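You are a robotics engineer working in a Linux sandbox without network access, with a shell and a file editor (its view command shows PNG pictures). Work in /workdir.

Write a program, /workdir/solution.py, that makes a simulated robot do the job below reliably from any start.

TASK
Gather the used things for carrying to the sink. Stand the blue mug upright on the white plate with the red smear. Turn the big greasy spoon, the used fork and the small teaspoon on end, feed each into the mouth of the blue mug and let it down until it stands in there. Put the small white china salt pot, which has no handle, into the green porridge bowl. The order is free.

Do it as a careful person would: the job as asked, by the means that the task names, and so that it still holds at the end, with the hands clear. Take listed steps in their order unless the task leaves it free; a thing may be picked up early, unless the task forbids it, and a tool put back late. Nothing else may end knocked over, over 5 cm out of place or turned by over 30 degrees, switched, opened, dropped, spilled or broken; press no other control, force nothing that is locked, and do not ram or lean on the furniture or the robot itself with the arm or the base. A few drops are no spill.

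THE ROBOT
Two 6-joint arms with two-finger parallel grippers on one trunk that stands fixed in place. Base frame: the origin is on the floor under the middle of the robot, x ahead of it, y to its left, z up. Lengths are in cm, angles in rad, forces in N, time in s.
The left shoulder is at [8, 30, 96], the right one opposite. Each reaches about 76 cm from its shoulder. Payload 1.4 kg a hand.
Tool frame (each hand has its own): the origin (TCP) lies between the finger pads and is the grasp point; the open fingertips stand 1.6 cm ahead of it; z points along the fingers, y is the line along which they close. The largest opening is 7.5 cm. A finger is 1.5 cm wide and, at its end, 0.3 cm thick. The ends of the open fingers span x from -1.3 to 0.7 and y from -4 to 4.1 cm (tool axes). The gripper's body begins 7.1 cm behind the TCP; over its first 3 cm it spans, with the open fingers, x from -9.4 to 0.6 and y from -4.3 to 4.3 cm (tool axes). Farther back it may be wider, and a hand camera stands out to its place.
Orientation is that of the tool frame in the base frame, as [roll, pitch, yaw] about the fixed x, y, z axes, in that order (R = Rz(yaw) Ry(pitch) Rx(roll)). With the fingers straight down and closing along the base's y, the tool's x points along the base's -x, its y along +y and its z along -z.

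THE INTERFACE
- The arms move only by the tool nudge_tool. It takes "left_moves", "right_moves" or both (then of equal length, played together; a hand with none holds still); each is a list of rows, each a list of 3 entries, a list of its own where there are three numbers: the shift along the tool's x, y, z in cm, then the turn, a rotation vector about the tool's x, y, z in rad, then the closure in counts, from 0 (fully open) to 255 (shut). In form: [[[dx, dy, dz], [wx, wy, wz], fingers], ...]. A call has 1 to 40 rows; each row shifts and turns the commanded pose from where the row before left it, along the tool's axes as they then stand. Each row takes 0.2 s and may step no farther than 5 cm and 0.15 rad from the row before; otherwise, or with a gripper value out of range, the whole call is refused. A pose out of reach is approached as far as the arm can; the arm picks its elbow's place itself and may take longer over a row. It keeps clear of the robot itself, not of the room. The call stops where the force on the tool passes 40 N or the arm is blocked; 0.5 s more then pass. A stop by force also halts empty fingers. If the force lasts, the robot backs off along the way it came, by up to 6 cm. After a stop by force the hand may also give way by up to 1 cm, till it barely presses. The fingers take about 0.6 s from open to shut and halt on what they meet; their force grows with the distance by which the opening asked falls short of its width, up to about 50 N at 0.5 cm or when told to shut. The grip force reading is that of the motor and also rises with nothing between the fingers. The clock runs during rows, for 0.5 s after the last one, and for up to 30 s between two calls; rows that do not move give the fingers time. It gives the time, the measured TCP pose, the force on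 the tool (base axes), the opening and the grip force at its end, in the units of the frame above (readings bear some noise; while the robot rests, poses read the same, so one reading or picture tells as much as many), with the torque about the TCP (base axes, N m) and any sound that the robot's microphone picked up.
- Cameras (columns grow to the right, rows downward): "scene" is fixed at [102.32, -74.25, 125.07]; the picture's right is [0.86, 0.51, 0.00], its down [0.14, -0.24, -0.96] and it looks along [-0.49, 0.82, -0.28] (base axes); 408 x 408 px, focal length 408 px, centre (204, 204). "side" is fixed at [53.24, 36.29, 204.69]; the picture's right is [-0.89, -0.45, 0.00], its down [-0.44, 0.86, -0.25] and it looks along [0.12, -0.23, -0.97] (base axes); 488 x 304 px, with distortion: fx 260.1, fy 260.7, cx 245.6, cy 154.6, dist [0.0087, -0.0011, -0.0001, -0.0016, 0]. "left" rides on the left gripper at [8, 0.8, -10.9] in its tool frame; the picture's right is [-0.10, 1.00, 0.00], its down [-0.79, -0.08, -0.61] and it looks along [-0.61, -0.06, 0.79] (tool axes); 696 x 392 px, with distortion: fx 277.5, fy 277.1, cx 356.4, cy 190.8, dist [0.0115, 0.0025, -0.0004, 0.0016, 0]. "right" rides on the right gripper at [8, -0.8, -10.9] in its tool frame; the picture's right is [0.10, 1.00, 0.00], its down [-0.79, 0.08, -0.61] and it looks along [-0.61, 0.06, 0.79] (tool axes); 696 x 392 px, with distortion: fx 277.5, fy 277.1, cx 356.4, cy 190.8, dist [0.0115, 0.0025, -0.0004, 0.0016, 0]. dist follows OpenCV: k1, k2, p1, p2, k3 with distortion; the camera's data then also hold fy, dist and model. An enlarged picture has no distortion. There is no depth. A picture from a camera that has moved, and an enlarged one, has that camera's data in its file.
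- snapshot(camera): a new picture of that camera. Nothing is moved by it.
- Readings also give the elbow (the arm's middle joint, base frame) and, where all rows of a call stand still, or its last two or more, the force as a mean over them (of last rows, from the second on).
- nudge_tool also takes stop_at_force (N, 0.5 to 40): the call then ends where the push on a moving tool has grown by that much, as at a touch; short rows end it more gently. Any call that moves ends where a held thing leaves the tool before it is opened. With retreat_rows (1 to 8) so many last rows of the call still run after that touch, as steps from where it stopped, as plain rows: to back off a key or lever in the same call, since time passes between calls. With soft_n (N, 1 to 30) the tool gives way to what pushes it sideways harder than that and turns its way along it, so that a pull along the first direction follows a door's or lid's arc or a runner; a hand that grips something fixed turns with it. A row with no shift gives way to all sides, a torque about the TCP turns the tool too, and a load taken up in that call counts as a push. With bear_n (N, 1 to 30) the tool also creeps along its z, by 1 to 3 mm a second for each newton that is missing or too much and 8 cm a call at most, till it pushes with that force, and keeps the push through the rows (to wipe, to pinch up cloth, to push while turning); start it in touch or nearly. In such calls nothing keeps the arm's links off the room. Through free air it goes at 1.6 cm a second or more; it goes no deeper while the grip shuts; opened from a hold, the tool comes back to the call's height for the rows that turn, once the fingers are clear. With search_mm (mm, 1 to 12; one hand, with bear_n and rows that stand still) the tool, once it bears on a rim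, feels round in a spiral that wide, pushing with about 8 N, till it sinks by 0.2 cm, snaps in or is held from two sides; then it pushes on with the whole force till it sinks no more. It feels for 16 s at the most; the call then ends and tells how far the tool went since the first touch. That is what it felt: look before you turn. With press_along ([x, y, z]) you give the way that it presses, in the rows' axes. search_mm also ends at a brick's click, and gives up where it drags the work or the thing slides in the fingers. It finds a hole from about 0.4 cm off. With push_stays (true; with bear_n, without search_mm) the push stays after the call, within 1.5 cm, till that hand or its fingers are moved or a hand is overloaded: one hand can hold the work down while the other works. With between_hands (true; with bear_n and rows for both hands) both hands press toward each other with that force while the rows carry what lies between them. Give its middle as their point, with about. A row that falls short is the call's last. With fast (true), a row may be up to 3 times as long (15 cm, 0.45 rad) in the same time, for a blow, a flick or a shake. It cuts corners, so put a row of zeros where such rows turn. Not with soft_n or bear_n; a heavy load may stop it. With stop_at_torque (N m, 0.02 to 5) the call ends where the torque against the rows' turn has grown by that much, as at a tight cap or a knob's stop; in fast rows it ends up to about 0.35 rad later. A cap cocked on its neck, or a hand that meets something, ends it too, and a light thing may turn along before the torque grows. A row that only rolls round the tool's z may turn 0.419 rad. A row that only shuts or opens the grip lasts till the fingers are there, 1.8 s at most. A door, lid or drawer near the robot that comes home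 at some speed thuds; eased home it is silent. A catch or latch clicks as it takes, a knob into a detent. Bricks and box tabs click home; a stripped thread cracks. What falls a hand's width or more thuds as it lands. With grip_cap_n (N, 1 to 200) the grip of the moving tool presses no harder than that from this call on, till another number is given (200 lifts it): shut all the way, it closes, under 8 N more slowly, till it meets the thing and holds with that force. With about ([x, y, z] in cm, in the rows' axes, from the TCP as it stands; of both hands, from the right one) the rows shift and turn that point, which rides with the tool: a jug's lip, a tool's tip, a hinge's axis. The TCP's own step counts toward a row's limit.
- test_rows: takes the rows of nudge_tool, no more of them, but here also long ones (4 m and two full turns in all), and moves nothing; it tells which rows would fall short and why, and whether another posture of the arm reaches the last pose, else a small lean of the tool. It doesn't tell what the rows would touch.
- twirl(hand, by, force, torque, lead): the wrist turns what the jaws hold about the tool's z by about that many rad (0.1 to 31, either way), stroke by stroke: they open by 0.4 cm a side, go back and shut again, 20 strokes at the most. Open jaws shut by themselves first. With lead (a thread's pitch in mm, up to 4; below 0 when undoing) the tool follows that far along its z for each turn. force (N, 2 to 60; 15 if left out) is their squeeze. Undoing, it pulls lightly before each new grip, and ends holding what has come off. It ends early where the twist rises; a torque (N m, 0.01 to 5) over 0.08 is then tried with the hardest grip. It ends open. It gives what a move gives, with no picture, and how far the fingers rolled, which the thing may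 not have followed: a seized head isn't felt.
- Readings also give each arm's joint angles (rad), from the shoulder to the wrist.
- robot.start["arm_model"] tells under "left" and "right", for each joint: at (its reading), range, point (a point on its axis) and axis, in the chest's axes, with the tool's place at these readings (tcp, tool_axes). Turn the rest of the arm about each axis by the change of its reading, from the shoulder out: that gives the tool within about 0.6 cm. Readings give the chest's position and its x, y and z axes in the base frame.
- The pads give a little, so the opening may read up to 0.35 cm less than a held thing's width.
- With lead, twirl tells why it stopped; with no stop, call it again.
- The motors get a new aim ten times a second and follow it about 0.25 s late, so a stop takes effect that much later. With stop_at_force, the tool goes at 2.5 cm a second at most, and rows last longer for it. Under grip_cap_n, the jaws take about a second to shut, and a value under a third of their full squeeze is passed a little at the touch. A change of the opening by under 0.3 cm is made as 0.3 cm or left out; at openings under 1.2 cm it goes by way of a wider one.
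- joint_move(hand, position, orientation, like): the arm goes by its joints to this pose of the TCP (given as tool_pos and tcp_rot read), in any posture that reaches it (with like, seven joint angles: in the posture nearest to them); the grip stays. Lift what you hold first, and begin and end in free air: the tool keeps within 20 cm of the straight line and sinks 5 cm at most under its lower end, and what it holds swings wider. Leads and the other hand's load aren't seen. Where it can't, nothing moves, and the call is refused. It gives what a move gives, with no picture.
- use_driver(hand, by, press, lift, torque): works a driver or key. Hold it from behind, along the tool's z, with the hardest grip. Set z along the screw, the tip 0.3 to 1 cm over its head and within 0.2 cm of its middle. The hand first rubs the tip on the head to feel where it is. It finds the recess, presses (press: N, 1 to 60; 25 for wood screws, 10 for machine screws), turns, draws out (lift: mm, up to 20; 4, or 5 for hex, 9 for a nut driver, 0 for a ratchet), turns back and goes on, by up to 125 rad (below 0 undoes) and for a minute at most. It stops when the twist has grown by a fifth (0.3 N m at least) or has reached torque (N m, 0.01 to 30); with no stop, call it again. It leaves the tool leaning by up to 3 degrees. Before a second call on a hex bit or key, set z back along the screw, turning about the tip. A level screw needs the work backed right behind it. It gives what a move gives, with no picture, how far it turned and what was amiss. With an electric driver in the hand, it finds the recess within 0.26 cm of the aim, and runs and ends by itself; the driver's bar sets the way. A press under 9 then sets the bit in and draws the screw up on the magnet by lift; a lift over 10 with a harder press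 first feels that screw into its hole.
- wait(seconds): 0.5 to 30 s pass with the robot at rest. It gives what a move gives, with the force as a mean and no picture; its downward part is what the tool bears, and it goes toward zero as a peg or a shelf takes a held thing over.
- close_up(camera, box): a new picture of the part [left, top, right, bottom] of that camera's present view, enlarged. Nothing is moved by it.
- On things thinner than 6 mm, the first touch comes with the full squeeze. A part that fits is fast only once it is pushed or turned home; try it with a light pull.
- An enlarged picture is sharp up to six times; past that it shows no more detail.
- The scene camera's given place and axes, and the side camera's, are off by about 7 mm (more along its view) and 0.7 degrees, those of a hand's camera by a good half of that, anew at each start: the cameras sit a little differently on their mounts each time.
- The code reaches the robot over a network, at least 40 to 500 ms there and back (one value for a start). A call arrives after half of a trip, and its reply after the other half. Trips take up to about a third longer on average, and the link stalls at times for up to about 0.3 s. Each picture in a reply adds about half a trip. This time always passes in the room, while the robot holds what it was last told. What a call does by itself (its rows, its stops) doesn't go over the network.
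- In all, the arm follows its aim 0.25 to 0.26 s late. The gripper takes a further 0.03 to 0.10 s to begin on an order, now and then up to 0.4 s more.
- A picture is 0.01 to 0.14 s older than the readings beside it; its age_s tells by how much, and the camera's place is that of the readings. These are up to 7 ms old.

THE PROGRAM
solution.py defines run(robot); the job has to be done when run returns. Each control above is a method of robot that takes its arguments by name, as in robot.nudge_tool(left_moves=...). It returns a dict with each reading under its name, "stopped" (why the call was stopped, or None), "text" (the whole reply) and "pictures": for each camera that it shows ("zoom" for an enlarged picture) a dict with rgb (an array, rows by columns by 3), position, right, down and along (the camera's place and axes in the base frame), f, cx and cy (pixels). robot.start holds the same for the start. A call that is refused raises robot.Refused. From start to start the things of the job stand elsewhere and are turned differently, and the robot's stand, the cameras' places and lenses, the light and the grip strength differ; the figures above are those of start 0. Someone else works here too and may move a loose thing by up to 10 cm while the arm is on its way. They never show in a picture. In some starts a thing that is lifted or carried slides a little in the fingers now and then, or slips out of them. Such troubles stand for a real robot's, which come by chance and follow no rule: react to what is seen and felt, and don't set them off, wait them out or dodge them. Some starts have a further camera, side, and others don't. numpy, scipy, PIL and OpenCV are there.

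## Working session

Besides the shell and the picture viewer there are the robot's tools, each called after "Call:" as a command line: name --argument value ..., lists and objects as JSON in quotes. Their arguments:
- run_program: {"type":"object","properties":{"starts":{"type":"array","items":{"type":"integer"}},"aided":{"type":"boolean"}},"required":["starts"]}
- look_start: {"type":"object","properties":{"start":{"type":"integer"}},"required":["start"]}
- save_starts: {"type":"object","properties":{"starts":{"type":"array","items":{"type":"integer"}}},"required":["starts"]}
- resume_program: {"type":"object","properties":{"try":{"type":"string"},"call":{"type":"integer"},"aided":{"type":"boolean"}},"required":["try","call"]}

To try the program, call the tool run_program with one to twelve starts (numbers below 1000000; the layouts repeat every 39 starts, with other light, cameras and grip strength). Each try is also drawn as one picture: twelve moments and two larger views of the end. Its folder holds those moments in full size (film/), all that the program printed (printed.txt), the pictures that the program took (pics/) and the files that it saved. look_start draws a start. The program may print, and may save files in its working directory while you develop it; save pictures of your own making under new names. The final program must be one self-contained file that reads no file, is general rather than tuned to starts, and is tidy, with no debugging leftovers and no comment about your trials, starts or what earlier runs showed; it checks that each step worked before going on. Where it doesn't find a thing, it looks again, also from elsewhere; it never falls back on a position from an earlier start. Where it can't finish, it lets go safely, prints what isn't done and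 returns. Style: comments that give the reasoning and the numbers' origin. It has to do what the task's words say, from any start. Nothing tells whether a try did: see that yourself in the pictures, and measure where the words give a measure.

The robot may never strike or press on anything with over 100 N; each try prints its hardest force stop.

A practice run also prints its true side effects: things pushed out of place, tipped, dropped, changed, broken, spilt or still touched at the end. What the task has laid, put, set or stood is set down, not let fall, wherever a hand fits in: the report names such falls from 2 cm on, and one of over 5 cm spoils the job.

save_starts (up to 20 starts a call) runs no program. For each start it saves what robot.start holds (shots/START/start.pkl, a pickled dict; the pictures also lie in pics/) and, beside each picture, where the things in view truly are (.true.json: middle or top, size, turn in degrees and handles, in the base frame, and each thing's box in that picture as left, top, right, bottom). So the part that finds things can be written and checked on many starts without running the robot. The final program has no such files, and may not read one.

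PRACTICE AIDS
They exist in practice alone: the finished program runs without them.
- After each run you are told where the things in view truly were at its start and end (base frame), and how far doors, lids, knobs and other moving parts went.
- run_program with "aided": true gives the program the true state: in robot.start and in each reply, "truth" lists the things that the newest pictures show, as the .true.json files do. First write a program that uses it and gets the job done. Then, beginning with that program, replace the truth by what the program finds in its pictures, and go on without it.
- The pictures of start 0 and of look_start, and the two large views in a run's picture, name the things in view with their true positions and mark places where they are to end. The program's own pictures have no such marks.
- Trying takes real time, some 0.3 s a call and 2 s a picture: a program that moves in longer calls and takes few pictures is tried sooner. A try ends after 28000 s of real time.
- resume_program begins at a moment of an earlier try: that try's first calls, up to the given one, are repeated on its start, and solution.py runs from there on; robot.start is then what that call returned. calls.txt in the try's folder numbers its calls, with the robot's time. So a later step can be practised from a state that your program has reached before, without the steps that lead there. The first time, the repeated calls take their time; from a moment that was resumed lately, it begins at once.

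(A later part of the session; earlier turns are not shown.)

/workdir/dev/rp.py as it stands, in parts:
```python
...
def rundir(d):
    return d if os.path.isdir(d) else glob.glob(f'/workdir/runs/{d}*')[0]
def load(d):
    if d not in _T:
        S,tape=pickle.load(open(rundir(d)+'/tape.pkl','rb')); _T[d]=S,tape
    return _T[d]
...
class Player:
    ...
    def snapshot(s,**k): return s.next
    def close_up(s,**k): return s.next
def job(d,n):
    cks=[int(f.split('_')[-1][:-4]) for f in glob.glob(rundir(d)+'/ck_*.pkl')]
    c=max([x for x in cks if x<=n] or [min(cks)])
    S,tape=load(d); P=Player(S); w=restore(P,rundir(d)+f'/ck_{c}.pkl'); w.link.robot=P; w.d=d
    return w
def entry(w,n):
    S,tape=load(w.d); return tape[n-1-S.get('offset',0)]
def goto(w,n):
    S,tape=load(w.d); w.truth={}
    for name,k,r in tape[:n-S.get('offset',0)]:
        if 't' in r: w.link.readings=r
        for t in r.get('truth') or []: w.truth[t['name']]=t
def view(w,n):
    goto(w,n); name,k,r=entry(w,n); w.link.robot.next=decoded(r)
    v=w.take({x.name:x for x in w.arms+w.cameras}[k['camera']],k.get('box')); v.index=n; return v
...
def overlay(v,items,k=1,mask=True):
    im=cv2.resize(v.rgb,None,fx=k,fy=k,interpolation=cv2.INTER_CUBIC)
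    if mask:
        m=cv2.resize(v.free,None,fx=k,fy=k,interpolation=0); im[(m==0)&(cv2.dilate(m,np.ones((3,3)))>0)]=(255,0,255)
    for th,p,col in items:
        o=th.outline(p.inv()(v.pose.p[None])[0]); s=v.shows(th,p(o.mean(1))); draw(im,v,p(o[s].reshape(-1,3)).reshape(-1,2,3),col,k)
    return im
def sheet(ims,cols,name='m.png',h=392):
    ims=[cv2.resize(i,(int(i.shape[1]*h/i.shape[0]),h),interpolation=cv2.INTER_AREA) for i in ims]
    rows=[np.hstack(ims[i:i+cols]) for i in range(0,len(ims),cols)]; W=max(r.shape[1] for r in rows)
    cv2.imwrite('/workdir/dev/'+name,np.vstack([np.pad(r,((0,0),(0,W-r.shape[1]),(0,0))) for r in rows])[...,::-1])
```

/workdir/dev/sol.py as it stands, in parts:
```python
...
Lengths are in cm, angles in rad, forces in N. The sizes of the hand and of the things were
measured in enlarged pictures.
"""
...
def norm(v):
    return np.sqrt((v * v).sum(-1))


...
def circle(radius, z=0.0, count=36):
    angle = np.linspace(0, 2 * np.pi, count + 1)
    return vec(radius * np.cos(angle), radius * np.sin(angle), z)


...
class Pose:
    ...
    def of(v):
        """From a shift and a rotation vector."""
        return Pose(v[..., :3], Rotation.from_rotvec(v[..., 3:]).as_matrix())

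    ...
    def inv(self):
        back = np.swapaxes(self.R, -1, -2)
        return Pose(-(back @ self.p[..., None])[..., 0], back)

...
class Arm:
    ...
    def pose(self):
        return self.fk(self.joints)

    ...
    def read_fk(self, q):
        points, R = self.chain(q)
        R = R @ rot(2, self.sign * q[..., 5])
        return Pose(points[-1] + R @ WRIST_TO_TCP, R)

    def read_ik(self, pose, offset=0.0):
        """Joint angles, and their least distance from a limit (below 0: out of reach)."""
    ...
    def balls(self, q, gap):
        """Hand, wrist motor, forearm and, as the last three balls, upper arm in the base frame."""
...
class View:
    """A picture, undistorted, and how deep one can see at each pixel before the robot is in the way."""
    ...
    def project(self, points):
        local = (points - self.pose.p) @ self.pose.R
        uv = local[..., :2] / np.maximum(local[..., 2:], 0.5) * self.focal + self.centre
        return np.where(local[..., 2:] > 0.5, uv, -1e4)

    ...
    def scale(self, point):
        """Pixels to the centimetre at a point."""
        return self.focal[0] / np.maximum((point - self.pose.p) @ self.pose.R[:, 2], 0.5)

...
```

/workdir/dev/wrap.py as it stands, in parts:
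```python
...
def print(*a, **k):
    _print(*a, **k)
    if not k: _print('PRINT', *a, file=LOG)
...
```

```bash
cd /workdir && dev/lg 012_start51 1 999 settle
```

```text
 presence plate [38.71 48.04 90.00 y0 t0.0] 0.12 sc:0.10 si:0.02 ERR [-1.6 0.6 0. ] y-45.0 t0
 presence plate [40.68 47.62 90.00 y0 t0.0] 0.62 ERR [0.4 0.2 0. ] y-45.0 t0
 presence blue mug [70.39 43.37 90.00 y-84 t0.0] 0.5 ERR [ 0.6 -0.1 0. ] y-85.0 t0
 presence green bowl [26.62 84.44 90.00 y0 t0.0] 0.45 ERR [0.4 0. 0. ] y-88.0 t0
 presence salt pot [10.97 57.48 90.00 y0 t0.0] 0.48 ERR [0.3 0.2 0. ] y20.0 t0
 presence yellow mug [44.15 69.25 90.00 y-72 t0.0] 0.51 ERR [ 0.5 -0.1 0. ] y-75.0 t0
 presence teaspoon [60.38 18.32 90.00 y122 t0.0] 0.6 ERR [0.5 0. 0. ] y121.0 t0
 presence big spoon [50.05 33.76 90.00 y41 t0.0] 0.58 ERR [0.5 0.1 0. ] y41.0 t0
 presence fork [18.39 66.79 90.00 y-32 t0.0] 0.51 ERR [ 0.4 -0. 0. ] y-32.0 t0
0-43 survey() {plate:[40.68 47.62 90.00 y0 t0.0] blue mug:[70.39 43.37 90.00 y-84 t0.0] green bowl:[26.62 84.44 90.00 y0 t0.0] salt pot:[10.97 57.48 90.00 y0 t0.0] yellow mug:[44.15 69.25 90.00 y-72 t
43-43 plan_grasp(salt pot) -> (left BellyHold [10.66 56.72 96.02 y-112 t121.6]) 
 presence salt pot [11.16 57.34 90.21 y0 t0.0] 0.36 sc:0.46 si:0.64 le:0.41 ri:0.05 ERR [0.5 0. 0.2] y20.0 t0
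 presence salt pot [11.26 57.23 93.18 y2 t2.1] 0.32 sc:0.33 si:0.52 le:0.28 ri:0.28 ERR [ 0.5 -0.1 0.4] y20.0 t1
 58-58 measure_load grasp p[ 4.27 -0.05 3.74] r[ 70. -108. -37.] gap 6.53
 58-58 plan_homing(left) 0.92 [26.60 84.47 91.21 y4 t2.1]) 
 !! 59 None ['the left forearm leant on something, up to 5 N']
 presence green bowl [26.49 84.45 89.68 y0 t0.0] 0.35 sc:0.24 si:0.52 le:0.11 ri:0.42 ERR [ 0.3 0. -0.3] y-88.0 t0
 presence salt pot [27.16 84.88 99.72 y5 t8.5] 0.3 sc:0.15 si:0.00 le:0.34 ri:0.30 ERR [ 0.6 -0.2 0.9] y22.0 t5
 65-65 measure_load grasp p[ 3.63 -0.47 3.96] r[ 72. -119. -37.] gap 6.53
 65-65 plan_homing(left) 1.05 [26.46 84.51 91.28 y4 t3.7]) 
 69-70 touch_down(1 1.30) at [26.20 84.29 97.25 y-116 t128.2] gap 6.53
 66-72 set_down(left [26.46 84.51 91.28 y4 t3.7] 1.30 1.50) -> [26.64 85.04 91.94 y4 t5.4] gap 7.49
 presence salt pot [25.81 84.33 91.10 y4 t0.0] 0.33 sc:0.39 si:0.36 le:0.35 ri:0.22 ERR [ 0.6 -0.1 0.3] y21.0 t0
BROUGHT salt pot True t 159.9 TRUE [25.2, 84.4, 94.5] y21.0 t0
76-76 plan_grasp(blue mug) -> (left RimHold [69.42 46.66 99.24 y-156 t116.4]) 
 presence blue mug [70.44 43.35 90.34 y-84 t0.0] 0.3 sc:0.32 si:0.51 le:0.33 ri:0.10 ERR [ 0.6 -0.1 0.4] y-85.0 t0
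 presence blue mug [70.94 43.41 93.25 y-84 t2.6] 0.28 sc:0.35 si:0.50 le:0.08 ri:0.36 ERR [ 0.4 -0.2 -0.2] y-80.0 t3
 99-99 measure_load grasp p[ 8.64 -3.6 4.36] r[106. -76. -62.] gap 0.86
 99-99 plan_homing(left) 0.62 [40.67 47.65 90.91 y-102 t0.2]) 
 presence plate [40.23 47.12 89.79 y0 t0.0] 0.59 sc:0.44 si:0.46 le:0.00 ri:0.75 ERR [-0.1 -0.3 -0.2] y-45.0 t0
 presence blue mug [40.39 47.77 94.91 y-109 t1.1] 0.29 sc:0.41 si:0.50 le:0.08 ri:0.35 ERR [-0.2 0.1 -0.4] y-98.0 t1
 106-106 measure_load grasp p[ 8.35 -3.44 4.17] r[113. -71. -65.] gap 0.86
 106-106 plan_homing(left) 0.63 [40.21 47.15 90.91 y-102 t0.2]) 
 110-111 touch_down(3 1.30) at [40.21 50.63 99.71 y-167 t118.5] gap 0.86
 108-113 set_down(left [40.21 47.15 90.91 y-102 t0.2] 1.30 1.50) -> [40.68 47.23 90.37 y-102 t1.3] gap 3.23
 presence blue mug [40.68 47.30 90.87 y-92 t0.0] 0.26 sc:0.27 si:0.49 le:0.26 ri:0.11 ERR [ 0.4 -0.1 0.2] y-90.0 t0
BROUGHT blue mug True t 218.2 TRUE [40.2, 45.5, 95.4] y-90.0 t0
117-117 plan_grasp(fork) -> (left HandleHold [16.05 68.19 91.75 y-32 t174.3]) 
 presence fork [18.33 66.91 90.04 y-32 t0.0] 0.52 sc:0.43 si:0.69 le:0.69 ri:0.33 ERR [0.3 0.1 0. ] y-32.0 t0
 127-128 touch_down(2 1.20) at [15.82 68.11 91.74 y-32 t174.5] gap 0.82
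 presence fork [18.21 66.93 92.90 y-32 t5.6] 0.49 sc:0.33 si:0.69 le:0.54 ri:0.48 ERR [ 0.4 0.2 -0.6] y-32.0 t3
 134-134 measure_load grasp p[2.86 0.11 2.27] r[172. 1. -2.] gap 0.82
 134-134 plan_homing(left) 0.73 [42.30 50.10 100.79 y-128 t79.4]) 
 presence blue mug [40.80 47.24 90.99 y-92 t0.0] 0.33 sc:0.37 si:0.52 le:0.00 ri:0.11 ERR [ 0.5 -0.2 0.3] y-90.0 t0
 presence fork [42.21 49.83 112.29 y-138 t80.2] 0.35 sc:0.42 si:0.27 le:0.39 ri:0.34 ERR [ 0.7 0.1 -0. ] y-129.0 t80
 140-140 measure_load grasp p[2.81 0.03 1.88] r[176. 3. -0.] gap 0.82
 140-140 plan_homing(left) 0.75 [42.42 50.04 100.79 y-128 t79.4]) 
 143-144 touch_down(1 7.00) at [42.12 48.60 103.62 y-113 t99.7] gap 0.82
 142-146 set_down(left [42.42 50.04 100.79 y-128 t79.4] 7.00 3.50) -> [42.84 49.78 100.53 y-124 t80.2] gap 2.81
 presence blue mug [40.71 47.29 90.64 y-92 t0.0] 0.27 sc:0.42 si:0.42 le:0.28 ri:0.05 ERR [ 0.4 -0.1 -0. ] y-90.0 t0
BROUGHT fork True t 276.5 TRUE [41.9, 49.4, 99.5] y-121.0 t61 ('fork', '[41.79 49.19 100.24 y-122 t72.2]', 'ERR [-0.6 -1.1 1.1] y-121.0 t61')
150-150 plan_grasp(big spoon) -> (left HandleHold [46.44 30.54 91.73 y-140 t164.9]) 
 presence big spoon [50.08 33.69 90.13 y41 t0.0] 0.4 sc:0.37 si:0.65 le:0.45 ri:0.29 ERR [ 0.6 -0. 0.1] y41.0 t0
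 163-164 touch_down(2 1.20) at [46.72 30.28 91.88 y-140 t164.6] gap 0.96
 presence big spoon [50.74 33.97 94.84 y38 t14.4] 0.19 sc:0.12 si:0.21 le:0.37 ri:0.15 ERR [1.4 0.8 4.8] y40.0 t17
 presence big spoon [50.29 32.75 90.21 y36 t16.2] 0.36 sc:0.56 si:0.34 le:0.36 ri:0.21 ERR [ 0.9 -0.1 0.2] y40.0 t17
 170-170 measure_load grasp p[-3.02 -1.02 6.09] r[ 3. -164. -30.] gap 1.02
 170-170 plan_homing(left) 0.71 [41.49 48.52 100.68 y-129 t82.4]) 
 !! 171 stopped in row 1 (left hand): the held thing left the tool; the commanded pose is now the measured one ['stopped in row 1 (left hand): the held thing left the tool; the commanded pose is now t
170 put_in(left) SETBACK the right arm was stopped: stopped in row 1 (left hand): the held thing left the tool; the commanded pose is now the measured one
PRINT Setback: the right arm was stopped: stopped in row 1 (left hand): the held thing left the tool; the commanded pose is now the measured one.
171-172 recover() 
 172-174 withdraw(left) 
 174-175 withdraw(right) 
 presence big spoon [49.67 32.97 90.00 y39 t0.0] 0.53 ERR [ 0.5 -0. 0. ] y40.0 t17
172-189 seek(big spoon) 
189-189 plan_grasp(big spoon) -> (left HandleHold [47.17 31.03 91.71 y-140 t159.5]) 
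 presence big spoon [49.81 32.93 90.11 y37 t0.0] 0.35 sc:0.50 si:0.50 le:0.35 ri:0.19 ERR [ 0.6 -0.1 0.1] y40.0 t17
 199-200 touch_down(2 1.20) at [47.13 31.29 91.84 y-142 t158.7] gap 0.82
 presence big spoon [49.68 33.07 93.83 y39 t6.2] 0.41 sc:0.46 si:0.57 le:0.51 ri:0.22 ERR [0.6 0.1 0.1] y40.0 t17
 206-206 measure_load grasp p[-2.36 0.3 2.85] r[ -0. -158. 12.] gap 0.82
 206-206 plan_homing(left) 1.17 [41.72 48.24 100.74 y-142 t82.2]) 
 presence blue mug [40.35 47.14 90.44 y-92 t0.0] 0.41 sc:0.40 si:0.46 le:0.00 ri:0.40 ERR [ 0.1 -0.3 -0.2] y-90.0 t0
 presence big spoon [41.72 48.18 111.38 y-137 t80.9] 0.35 sc:0.30 si:0.20 le:0.55 ri:0.37 ERR [ 0.5 0.1 -0.4] y-136.0 t82
 212-212 measure_load grasp p[-2.62 0.25 3.11] r[ 1. -157. 18.] gap 0.82
 212-212 plan_homing(left) 1.08 [41.51 48.32 100.68 y-137 t80.5]) 
 216-217 touch_down(1 7.00) at [41.51 46.68 104.62 y68 t119.1] gap 0.82
 214-219 set_down(left [41.51 48.32 100.68 y-137 t80.5] 7.00 3.50) -> [41.49 48.12 100.81 y-132 t81.1] gap 2.84
 presence blue mug [40.38 47.16 90.56 y-92 t0.0] 0.37 sc:0.38 si:0.39 le:0.30 ri:0.37 ERR [ 0.1 -0.2 -0.1] y-90.0 t0
BROUGHT big spoon True t 423.9 TRUE [41.5, 49.0, 99.5] y-123.0 t59 ('fork', '[41.46 49.06 100.24 y-122 t72.2]', 'ERR [-1. -1.3 1.1] y-121.0 t61') ('big spoon', '[41.44 48.82 99.86 y-127 t68.5]', 'ERR 
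223-223 plan_grasp(teaspoon) -> (left HandleHold [59.12 20.28 91.68 y118 t144.5]) 
 presence teaspoon [61.02 18.13 90.10 y121 t0.0] 0.41 sc:0.33 si:0.75 le:0.57 ri:0.05 ERR [ 1.1 -0.2 0.1] y121.0 t0
 233-234 touch_down(2 1.20) at [59.78 19.86 92.01 y118 t143.7] gap 0.46
 presence teaspoon [60.18 18.56 92.73 y122 t5.4] 0.3 sc:0.36 si:0.55 le:0.16 ri:0.29 ERR [ 0.2 0.1 -0.5] y121.0 t4
 240-240 measure_load grasp p[ 0.19 -0.6 2.99] r[-163. 4. 58.] gap 0.46
 240-240 plan_homing(left) 340.58 [43.68 47.22 97.49 y-155 t64.4]) 
 240-240 plan_rest(left) -> [41.06 27.28 90.00 y139 t0.0] 
 244-245 touch_down(1 1.50) at [40.02 28.63 92.32 y132 t139.7] gap 0.46
 242-247 set_down(left [41.06 27.28 90.00 y139 t0.0] 1.50 2.00) -> [41.18 27.28 89.83 y139 t0.7] gap 2.84
 presence teaspoon [40.69 27.25 89.51 y140 t0.0] 0.35 sc:0.32 si:0.54 le:0.25 ri:0.47 ERR [-0. -0.1 -0.5] y139.0 t13
 240-251 lay_aside(left) 
BROUGHT teaspoon False t 476.8 TRUE [40.7, 27.3, 90.7] y139.0 t13 ('fork', '[41.46 49.06 100.24 y-122 t72.2]', 'ERR [-1. -1.3 1.1] y-121.0 t61') ('big spoon', '[41.44 48.82 99.86 y-127 t68.5]', 'ERR [
251-251 plan_grasp(teaspoon) -> (left HandleHold [43.50 24.85 91.65 y140 t174.6]) 
 presence teaspoon [41.15 27.47 89.85 y142 t0.0] 0.43 sc:0.43 si:0.37 le:0.67 ri:0.13 ERR [ 0.4 0.2 -0.1] y139.0 t13
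 260-261 touch_down(2 1.20) at [43.97 25.01 91.81 y142 t173.9] gap 0.69
 !! 263 stopped in row 2 (left hand): the held thing left the tool; the commanded pose is now the measured one ['stopped in row 2 (left hand): the held thing left the tool; the commanded pose is now t
251 pick_up(left teaspoon HandleHold [43.50 24.85 91.65 y140 t174.6]) SETBACK the left arm was stopped: stopped in row 2 (left hand): the held thing left the tool; the commanded pose is now the measur
PRINT Setback: the left arm was stopped: stopped in row 2 (left hand): the held thing left the tool; the commanded pose is now the measured one.
263-264 recover() 
 264-266 withdraw(left) 
 266-267 withdraw(right) 
 presence teaspoon [41.83 26.92 90.00 y141 t0.0] 0.64 ERR [0.5 0. 0. ] y141.0 t0
264-279 seek(teaspoon) 
279-279 plan_grasp(teaspoon) -> (left HandleHold [44.58 24.71 91.66 y141 t174.6]) 
 presence teaspoon [41.92 26.88 90.37 y142 t0.0] 0.5 sc:0.63 si:0.48 le:0.71 ri:0.14 ERR [ 0.6 -0. 0.4] y141.0 t0
 291-292 touch_down(2 1.20) at [44.49 24.42 91.83 y142 t174.0] gap 0.69
 presence teaspoon [41.58 26.68 93.03 y142 t15.3] 0.45 sc:0.35 si:0.40 le:0.55 ri:0.42 ERR [ 0.5 0.2 -0.9] y143.0 t8
 298-298 measure_load grasp p[ 3.94 -0.34 2.29] r[-164. 1. 6.] gap 0.69
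 298-298 plan_homing(left) 0.86 [40.37 47.38 98.29 y-127 t79.2]) 
 presence blue mug [40.83 47.20 90.99 y-92 t0.0] 0.34 sc:0.43 si:0.45 le:0.00 ri:0.12 ERR [ 0.6 -0.2 0.3] y-90.0 t0
 presence teaspoon [39.82 46.54 110.13 y-124 t78.7] 0.37 sc:0.36 si:0.27 le:0.40 ri:0.49 ERR [ 0.3 0.2 -0.1] y-127.0 t78
 304-304 measure_load grasp p[ 3.57 -0.09 1.24] r[-167. 3. 7.] gap 0.69
 304-304 plan_homing(left) 1.20 [40.81 47.43 98.29 y-127 t79.2]) 
 presence blue mug [40.79 47.21 90.98 y-92 t0.0] 0.33 sc:0.41 si:0.44 le:0.00 ri:0.13 ERR [ 0.5 -0.2 0.3] y-90.0 t0
 presence teaspoon [40.60 47.31 109.73 y-129 t78.1] 0.38 sc:0.29 si:0.30 le:0.44 ri:0.52 ERR [ 0.3 0. -0. ] y-130.0 t79
 309-309 measure_load grasp p[ 3.48 -0.08 1.05] r[-168. 2. 8.] gap 0.69
 309-309 plan_homing(left) 1.32 [40.77 47.44 98.29 y-127 t79.2]) 
 312-313 touch_down(1 7.00) at [40.58 46.77 103.09 y-131 t94.5] gap 0.69
 313-314 touch_down(2 1.25) at [40.64 46.73 102.31 y-128 t94.2] gap 0.69
 311-316 set_down(left [40.77 47.44 98.29 y-127 t79.2] 7.00 3.50) -> [41.16 47.33 98.76 y-122 t80.4] gap 2.77
 presence blue mug [40.70 47.36 90.65 y-92 t0.0] 0.29 sc:0.35 si:0.40 le:0.23 ri:0.18 ERR [ 0.4 -0. -0. ] y-90.0 t0
BROUGHT teaspoon True t 615.0 TRUE [40.4, 47.6, 98.0] y-123.0 t62 ('fork', '[41.78 49.26 100.24 y-122 t72.2]', 'ERR [-0.7 -1.1 1.1] y-121.0 t62') ('big spoon', '[41.76 49.02 99.86 y-127 t68.5]', 'ERR 
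320-322 withdraw(left) 
322-323 withdraw(right) 
END 323 calls 1230.98 s real 109.03 s cpu
```

```bash
cd /workdir && sed -n 44,66p runs/012_start51/calls.txt | cut -c1-200; grep -n -e 'watch' runs/012_start51/log.txt | head -3 | cut -c1-250; grep -h '!!' runs/01[12]*/log.txt | cut -c1-160; cd dev; cat > t1.py <<'E'
from rp import *
S,tape=load('012_start51')
for n in (53,54,55,58,59,60,61):
    name,k,r=tape[n-1]
    print(n,name,list(k),{x:r[x] for x in r if 'elbow' in x or 'tool_pos' in x or 'joint' in x or 'force' in x})
print(tape[58][2]['text'])
E
python3 t1.py
```

```text
44 118.7 s nudge_tool
45 119.9 s nudge_tool
46 122.6 s nudge_tool
47 122.8 s close_up
48 123.1 s close_up
49 123.5 s close_up
50 123.8 s close_up
51 127.0 s nudge_tool
52 128.8 s nudge_tool
53 131.0 s nudge_tool
54 132.2 s nudge_tool
55 132.6 s close_up
56 133.0 s close_up
57 133.3 s snapshot
58 133.7 s close_up
59 138.3 s nudge_tool
60 142.5 s nudge_tool
61 143.9 s nudge_tool
62 144.2 s close_up
63 144.5 s close_up
64 144.9 s snapshot
65 145.3 s close_up
66 148.5 s nudge_tool
13:  43-44 watch(left ([-1.62 -0.86  2.54  0.52  1.17 -0.18]) arr) 
24:  58-59 watch(left ([-1.2   0.59  1.36  0.29  1.56  0.06] [-1.2   0.6   1.01  0.63  1.56  0.06]) arr) 
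39:  76-77 watch(left ([-0.22  0.87  0.74  0.46  1.72  0.14]) arr) 
   !! 188 stopped in row 7 (right hand): the held thing left the tool; the commanded pose is now the measured one ['stopped in row 7 (right hand): the held thin
   !! 59 None ['the left forearm leant on something, up to 5 N']
   !! 171 stopped in row 1 (left hand): the held thing left the tool; the commanded pose is now the measured one ['stopped in row 1 (left hand): the held thing 
   !! 263 stopped in row 2 (left hand): the held thing left the tool; the commanded pose is now the measured one ['stopped in row 2 (left hand): the held thing 
   !! 101 stopped in row 2 (right hand): the arm was blocked; the commanded pose is now the measured one ['stopped in row 2 (right hand): the arm was blocked; t
   !! 136 stopped in row 2 (right hand): the arm was blocked; the commanded pose is now the measured one ['stopped in row 2 (right hand): the arm was blocked; t
53 nudge_tool ['left_moves'] {'left_tool_pos': [11.86, 55.74, 97.56], 'left_contact_force': [1.7, -1.1, -2.9], 'left_grip_force': 56.8, 'left_joint angles': [-1.52, -0.712, 0.0, 2.557, 0.374, 1.258, -0.129], 'left_elbow': [5.19, 14.79, 116.0], 'right_tool_pos': [19.58, 7.84, 112.42], 'right_contact_force': [-1.3, -1.5, -1.0], 'right_grip_force': 0.0, 'right_joint angles': [1.04, 0.265, 0.0, 1.045, 1.302, 1.281, 0.688], 'right_elbow': [10.5, -22.33, 121.52], "left joints allow a turn about the tool's z of": [1.92, -2.269]}
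54 nudge_tool ['left_moves'] {'left_tool_pos': [11.96, 56.18, 98.11], 'left_contact_force': [-0.3, -1.3, -4.1], 'left_grip_force': 57.4, 'left_joint angles': [-1.522, -0.709, 0.0, 2.546, 0.358, 1.253, -0.122], 'left_elbow': [5.3, 14.81, 116.0], 'right_tool_pos': [19.58, 7.85, 112.42], 'right_contact_force': [-1.2, -1.8, -0.8], 'right_grip_force': 0.1, 'right_joint angles': [1.04, 0.265, 0.0, 1.045, 1.302, 1.281, 0.688], 'right_elbow': [10.5, -22.33, 121.52], "left joints allow a turn about the tool's z of": [1.92, -2.269]}
55 close_up ['camera', 'box'] {}
58 close_up ['camera', 'box'] {}
59 nudge_tool ['right_moves'] {'left_tool_pos': [11.98, 56.19, 97.92], 'left_contact_force': [-0.5, 1.3, -2.6], 'left_grip_force': 56.9, 'left_joint angles': [-1.522, -0.698, 0.0, 2.546, 0.358, 1.253, -0.122], 'left_elbow': [5.29, 15.0, 116.18], 'right_tool_pos': [24.38, 28.74, 115.92], 'right_contact_force': [-1.7, -6.6, -1.0], 'right_grip_force': 0.0, 'right_joint angles': [1.061, 0.768, 0.0, 0.634, 0.632, 1.0, 1.419], 'right_elbow': [15.89, -12.2, 114.99], "right joints allow a turn about the tool's z of": [0.524, -0.175]}
60 nudge_tool ['left_moves'] {'left_tool_pos': [27.02, 83.57, 106.3], 'left_contact_force': [-0.8, 0.1, -0.9], 'left_grip_force': 56.8, 'left_joint angles': [-1.201, 0.597, 0.0, 0.949, 0.679, 1.573, 0.045], 'left_elbow': [12.08, 45.7, 117.8], 'right_tool_pos': [24.03, 29.0, 115.78], 'right_contact_force': [-2.3, -5.3, -1.6], 'right_grip_force': 0.1, 'right_joint angles': [1.07, 0.77, 0.0, 0.634, 0.632, 1.014, 1.419], 'right_elbow': [15.8, -12.09, 115.01], "left joints allow a turn about the tool's z of": [2.094, -1.92]}
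61 nudge_tool ['left_moves'] {'left_tool_pos': [27.16, 83.8, 104.36], 'left_contact_force': [0.2, -1.6, -0.8], 'left_grip_force': 57.2, 'left_joint angles': [-1.201, 0.6, 0.0, 1.014, 0.625, 1.566, 0.052], 'left_elbow': [12.1, 45.82, 117.8], 'right_tool_pos': [24.02, 29.01, 115.78], 'right_contact_force': [-3.3, -5.9, -1.7], 'right_grip_force': 0.1, 'right_joint angles': [1.07, 0.77, 0.0, 0.634, 0.632, 1.014, 1.419], 'right_elbow': [15.81, -12.09, 114.91], "left joints allow a turn about the tool's z of": [2.094, -1.92]}
t: 138.3
left_tool_pos: [11.98, 56.19, 97.92]
left_tcp_rot: [-2.992, 0.965, -1.826]
left_contact_force: [-0.5, 1.3, -2.6]
left_torque: [-0.04, 0.01, -0.02]
left_finger_gap: 6.53
left_grip_force: 56.9
left_joint angles: [-1.522, -0.698, 0.0, 2.546, 0.358, 1.253, -0.122]
left_elbow: [5.29, 15.0, 116.18]
right_tool_pos: [24.38, 28.74, 115.92]
right_tcp_rot: [1.958, -0.103, -3.07]
right_contact_force: [-1.7, -6.6, -1.0]
right_torque: [0.01, 0.12, 0.36]
right_finger_gap: 7.49
right_grip_force: 0.0
right_joint angles: [1.061, 0.768, 0.0, 0.634, 0.632, 1.0, 1.419]
right_elbow: [15.89, -12.2, 114.99]
right joints allow a turn about the tool's z of: [0.524, -0.175]
the left forearm leant on something, up to 5 N
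chest position: [0.01, 0.0, 96.0]
chest axes: [[1.0, 0.0, 0.0], [0.0, 1.0, 0.0], [0.0, 0.0, 1.0]]
```

View /workdir/runs/012_start51/film.png

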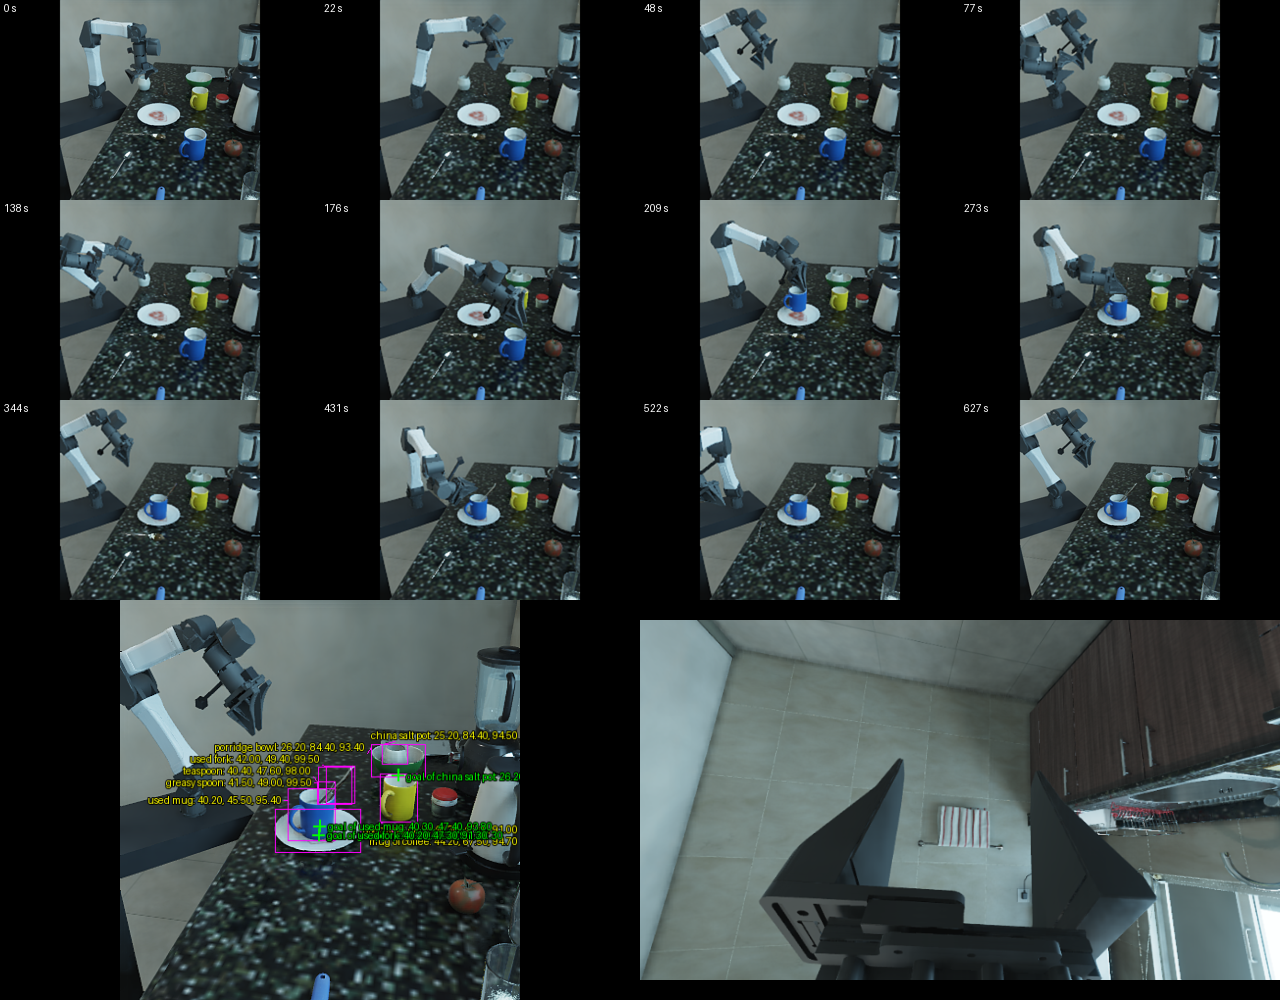

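```bash
cd /workdir/dev; cat > t1.py <<'E'
from rp import *
w=job('012_start51',59); goto(w,58); L,R=w.arms
q0=R.joints; goto(w,59); q1=R.joints
lb=L.balls(L.joints,L.gap)
print('left links',lb[-9:])
name,k,r=entry(w,59)
p=R.read_fk(q0)
for row in k['right_moves']:
    p=p*Pose.of(np.r_[row[0],row[1]]); q=R.read_ik(p)[0]; b=R.balls(q,7.5)
    D=norm(b[:,None,:3]-lb[:,:3])-b[:,None,3]-lb[:,3]
    i,j=np.unravel_index(D.argmin(),D.shape); print(p.p,D.min().round(1),i,j,len(b),b[i],lb[j])
print(R.pose.inv()(lb[-9:,:3]))
E
python3 t1.py; ls ../runs/012_start51/film; ls ../runs/012_start51/pics | sed -n 20,60p | tr '\n' ' '
```

```text
left links [[  6.8   49.31 116.02   4.3 ]
 [  6.29  39.83 115.21   4.3 ]
 [  4.95  14.65 115.98   4.3 ]
 [  5.28  20.94 115.79   4.3 ]
 [  5.62  27.24 115.59   4.3 ]
 [  5.95  33.53 115.4    4.3 ]
 [  5.58  27.32 100.78   4.3 ]
 [  5.37  23.09 105.85   4.3 ]
 [  5.16  18.87 110.91   4.3 ]]
[ 19.94   9.04 112.59] 7.7 4 39 46 [ 17.53  12.34 116.87   0.8 ] [  4.95  14.65 115.98   4.3 ]
[ 20.46  11.09 112.8 ] 7.6 36 39 46 [ 10.9    3.46 120.54   1.6 ] [  4.95  14.65 115.98   4.3 ]
[ 21.23  14.17 113.16] 5.7 36 39 46 [ 11.61   6.33 120.62   1.6 ] [  4.95  14.65 115.98   4.3 ]
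[ 21.96  17.25 113.57] 4.5 36 39 46 [ 12.35   9.15 120.78   1.6 ] [  4.95  14.65 115.98   4.3 ]
[ 22.65  20.33 114.02] 4.1 36 39 46 [ 13.13  11.91 120.99   1.6 ] [  4.95  14.65 115.98   4.3 ]
[ 23.29  23.41 114.51] 4.0 35 39 46 [ 14.12  13.5  119.57   1.6 ] [  4.95  14.65 115.98   4.3 ]
[ 23.85  26.46 115.02] 4.8 35 39 46 [ 14.85  16.2  119.73   1.6 ] [  4.95  14.65 115.98   4.3 ]
[ 24.15  28.34 115.33] 5.4 35 40 46 [ 15.32  17.8  119.82   1.6 ] [  5.28  20.94 115.79   4.3 ]
[ 24.28  29.22 115.48] 5.4 35 40 46 [ 15.56  18.53 119.85   1.6 ] [  5.28  20.94 115.79   4.3 ]
[ 24.28  29.22 115.48] 5.4 35 40 46 [ 15.56  18.53 119.85   1.6 ] [  5.28  20.94 115.79   4.3 ]
[[ 16.05   6.39  19.54]
 [ 16.91   1.97  11.14]
 [ 19.48  -7.07 -12.27]
 [ 18.84  -4.81  -6.41]
 [ 18.2   -2.55  -0.56]
 [ 17.56  -0.29   5.29]
 [ 16.72 -16.16   5.1 ]
 [ 17.64 -13.13  -0.69]
 [ 18.56 -10.1   -6.48]]
00_0s.png
01_22s.png
02_48s.png
03_77s.png
04_138s.png
05_176s.png
06_209s.png
07_273s.png
08_344s.png
09_431s.png
10_522s.png
11_627s.png
010_zoom.png 011_zoom.json 011_zoom.png 012_zoom.json 012_zoom.png 013_zoom.json 013_zoom.png 014_zoom.json 014_zoom.png 017_left.json 017_left.png 019_left.json 019_left.png 022_left.json 022_left.png 024_left.json 024_left.png 027_left.json 027_left.png 029_left.json 029_left.png 032_left.json 032_left.png 034_left.json 034_left.png 039_right.json 039_right.png 041_right.json 041_right.png 044_right.json 044_right.png 047_right.json 047_right.png 049_right.json 049_right.png 052_right.json 052_right.png 059_zoom.json 059_zoom.png 060_zoom.json 060_zoom.png 
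```

```bash
cd /workdir/dev; cat > t1.py <<'E'
from rp import *
w=job('012_start51',59); L,R=w.arms
ims=[]
for n in (62,63,64,65):
    v=view(w,n); ims.append(overlay(v,[],1))
ims.append(cv2.imread(rundir('012_start51')+'/film/04_138s.png')[...,::-1])
sheet(ims,3,h=420)
E
python3 t1.py
```

```text
(no output)
```

View /workdir/dev/m.png

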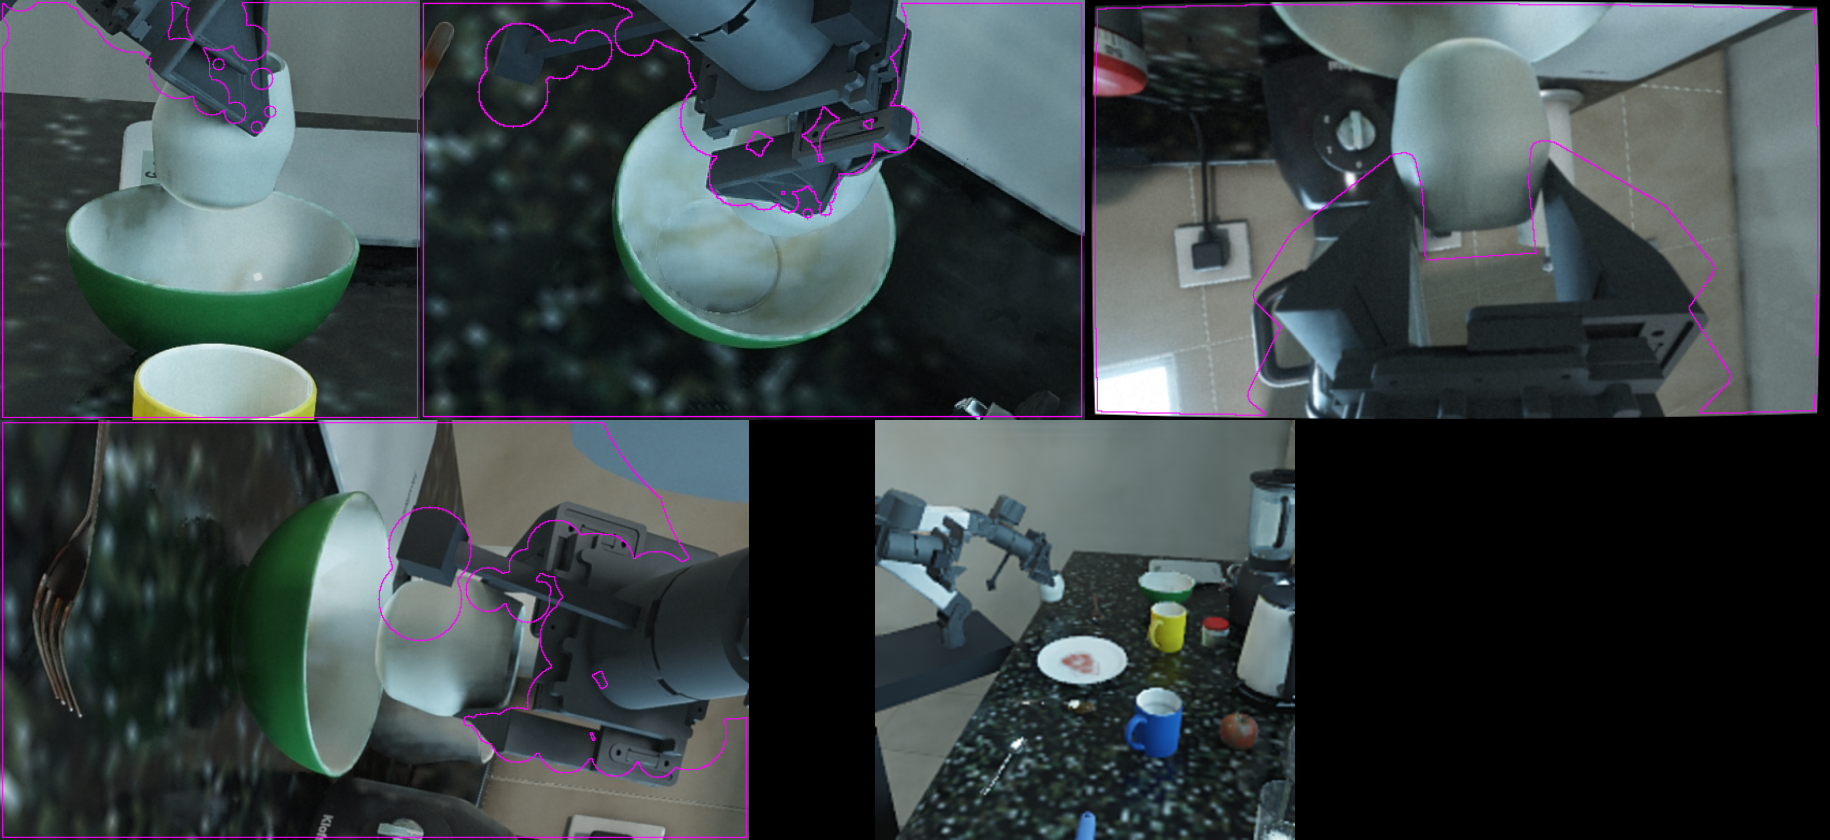

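```bash
cd /workdir; cp solution.py bak/solution_012.py; cat > solution.py <<'E'
def run(robot):
    robot.snapshot(camera='side')
    robot.close_up(camera='side', box=[240, 40, 400, 160])
    robot.close_up(camera='scene', box=[0, 40, 150, 190])
    robot.snapshot(camera='right')
E
python3 - <<'E'
import json
import numpy as np
for c in ('side','scene'):
    import glob
    f=sorted(glob.glob('/workdir/runs/012_start51/pics/*.json'))
import pickle
S,t=pickle.load(open('/workdir/runs/012_start51/tape.pkl','rb'))
for c in ('side','scene'):
    p=S['pictures'][c]
    for x in ([5.3,15,116],[15.5,18.5,120],[24,29,116]):
        d=np.subtract(x,p['position']); z=d@p['along']; print(c,x,p['f']*(d@p['right'])/z+p['cx'],p['f']*(d@p['down'])/z+p['cy'],p['rgb'].shape)
E
```

```text
side [5.3, 15, 116] 181.41374297576573 54.239909473476985 (304, 488, 3)
side [15.5, 18.5, 120] 190.85174096296032 72.44709355214351 (304, 488, 3)
side [24, 29, 116] 225.76556388402295 99.09174549544946 (304, 488, 3)
scene [5.3, 15, 116] -2.699990078295656 121.15461098014089 (408, 408, 3)
scene [15.5, 18.5, 120] 23.900818031075232 112.938833742029 (408, 408, 3)
scene [24, 29, 116] 88.40761922920103 132.74035464616378 (408, 408, 3)
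```

```bash
cd /workdir; cat > solution.py <<'E'
def run(robot):
    robot.close_up(camera='side', box=[110, 10, 290, 125])
    robot.close_up(camera='scene', box=[0, 50, 150, 200])
    robot.snapshot(camera='right')
E
```

```text
(no output)
```

Call:
resume_program --try "012_start51" --call 59

```text
start 51: the program ran to its end; ended at 139 s after 3 calls; force stops 0; side effects: salt pot is still touched; picture: runs/013_start51/film.png
truly, at the start (base frame, cm): used mug middle [70.0, 41.6, 94.7], turned -85.0 degrees; used side plate middle [40.3, 47.4, 91.0], turned -45.0 degrees; greasy spoon middle [49.5, 33.7, 90.9], turned 41.0 degrees; mug dirty top [69.9, 43.4, 90.7], turned -85.0 degrees; teaspoon middle [59.9, 18.3, 90.7], turned 121.0 degrees; used fork middle [18.0, 66.8, 91.1], turned -32.0 degrees; china salt pot middle [10.7, 57.3, 93.7], turned 20.0 degrees; porridge bowl middle [26.2, 84.4, 93.4], turned -88.0 degrees; mug of coffee middle [44.2, 67.5, 94.7], turned -75.0 degrees; dial middle [49.5, 79.2, 94.8], turned to 0.0 degrees (shut 0.0, open 355.0); kitchen timer middle [49.5, 79.2, 91.7], turned -45.0 degrees
truly, at the end (base frame, cm): used mug middle [70.0, 41.6, 94.7], turned -85.0 degrees; used side plate middle [40.3, 47.4, 91.0], turned -45.0 degrees; greasy spoon middle [49.5, 33.7, 90.9], turned 41.0 degrees; mug dirty top [69.9, 43.4, 90.7], turned -85.0 degrees; teaspoon middle [59.9, 18.3, 90.7], turned 121.0 degrees; used fork middle [18.0, 66.8, 91.1], turned -32.0 degrees; china salt pot middle [10.7, 57.2, 96.3], turned 20.0 degrees; porridge bowl middle [26.2, 84.4, 93.4], turned -88.0 degrees; mug of coffee middle [44.2, 67.5, 94.7], turned -75.0 degrees
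truly, parts that move: dial turns from 0 (shut) to 355 (open) degrees: 0 at the start, 0 to 0 on the way, 0 at the end; blender speed dial turns from 0 (shut) to 120 (open) degrees: 0 at the start, 0 to 0 on the way, 0 at the end; kettle lid turns from 0 (shut) to 82 (open) degrees: -0 at the start, -0 to -0 on the way, -0 at the end; kettle switch turns from 0 (shut) to 14 (open) degrees: 0 at the start, 0 to 0 on the way, 0 at the end
```

```bash
cd /workdir; cp bak/solution_012.py solution.py; ls runs/013_start51 runs/013_start51/pics; cd dev; python3 - <<'E'
import cv2,glob,numpy as np
fs=sorted(glob.glob('/workdir/runs/013_start51/pics/*.png'))[-3:]
ims=[cv2.imread(f) for f in fs]; print(fs,[i.shape for i in ims])
h=560
ims=[cv2.resize(i,(int(i.shape[1]*h/i.shape[0]),h),interpolation=cv2.INTER_CUBIC) for i in ims[:2]]
cv2.imwrite('m.png',np.hstack(ims))
E
```

```text
runs/013_start51:
calls.txt
film
film.png
pics
printed.txt
solution.py

runs/013_start51/pics:
076_zoom.json
076_zoom.png
077_zoom.json
077_zoom.png
078_right.json
078_right.png
['/workdir/runs/013_start51/pics/076_zoom.png', '/workdir/runs/013_start51/pics/077_zoom.png', '/workdir/runs/013_start51/pics/078_right.png'] [(308, 488, 3), (408, 408, 3), (392, 696, 3)]
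```

View /workdir/dev/m.png

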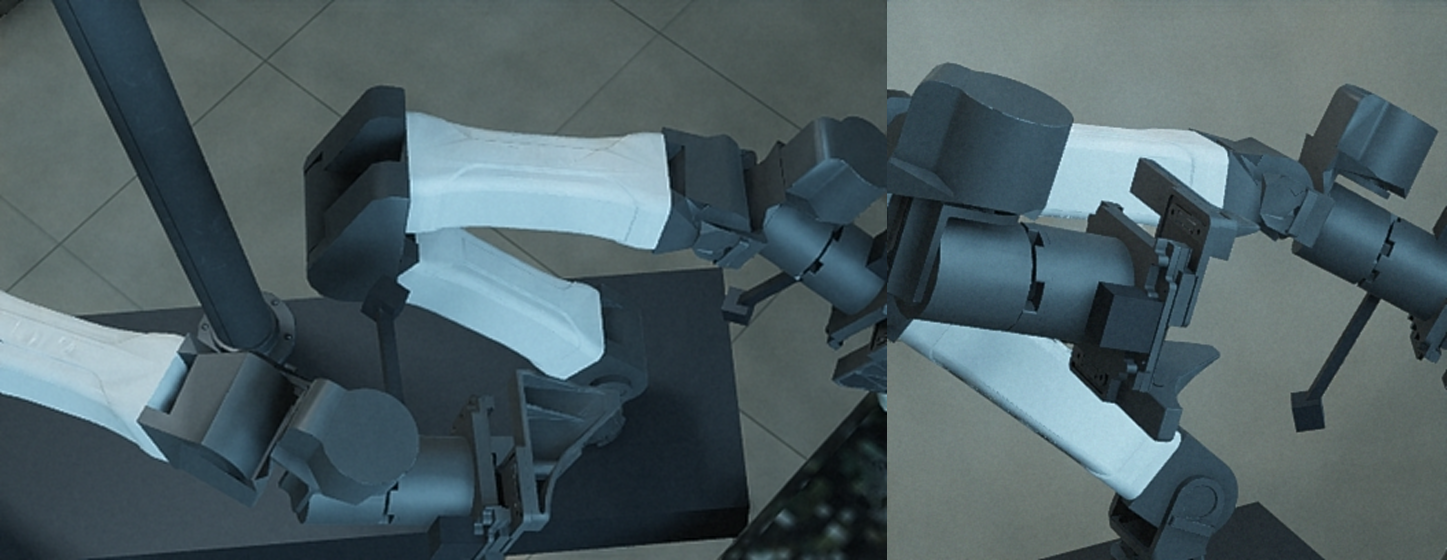

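```bash
cd /workdir/dev; cat > t1.py <<'E'
from rp import *
import json
w=job('012_start51',59); goto(w,59); L,R=w.arms
ims=[]
for f,src in (('076_zoom',w.cameras[[c.name for c in w.cameras].index('side')]),('077_zoom',w.cameras[[c.name for c in w.cameras].index('scene')])):
    p=json.load(open(f'/workdir/runs/013_start51/pics/{f}.json')); p['rgb']=cv2.imread(f'/workdir/runs/013_start51/pics/{f}.png')[...,::-1].copy()
    if 'position' not in p: print(p.keys())
    v=View(src,p); k=2; im=cv2.resize(v.rgb,None,fx=k,fy=k,interpolation=cv2.INTER_CUBIC)
    for a,col in ((L,(255,0,0)),(R,(255,255,0))):
        for b in a.balls(a.joints,a.gap):
            uv=v.project(b[:3])*k; cv2.circle(im,uv.astype(int).tolist(),int(k*b[3]*v.scale(b[:3])),col,1)
    ims.append(im)
sheet(ims,2,h=700)
print(L.error[:6]*57.3,L.error[6:],R.error[:6]*57.3,R.error[6:])
E
python3 t1.py
```

```text
[ 0.24 -0.22 -0.55 -1.88  2.09 -2.84] [-0.04  0.06 -0.35  0.   -0.    0.   -0.33 -0.46 -0.27 -0.01  0.   -0.  ] [-0.23  0.81  0.11 -2.35  0.44  2.04] [ 0.03 -0.05 -0.23  0.01  0.    0.   -0.79  0.23  0.39 -0.01 -0.02 -0.  ]
```

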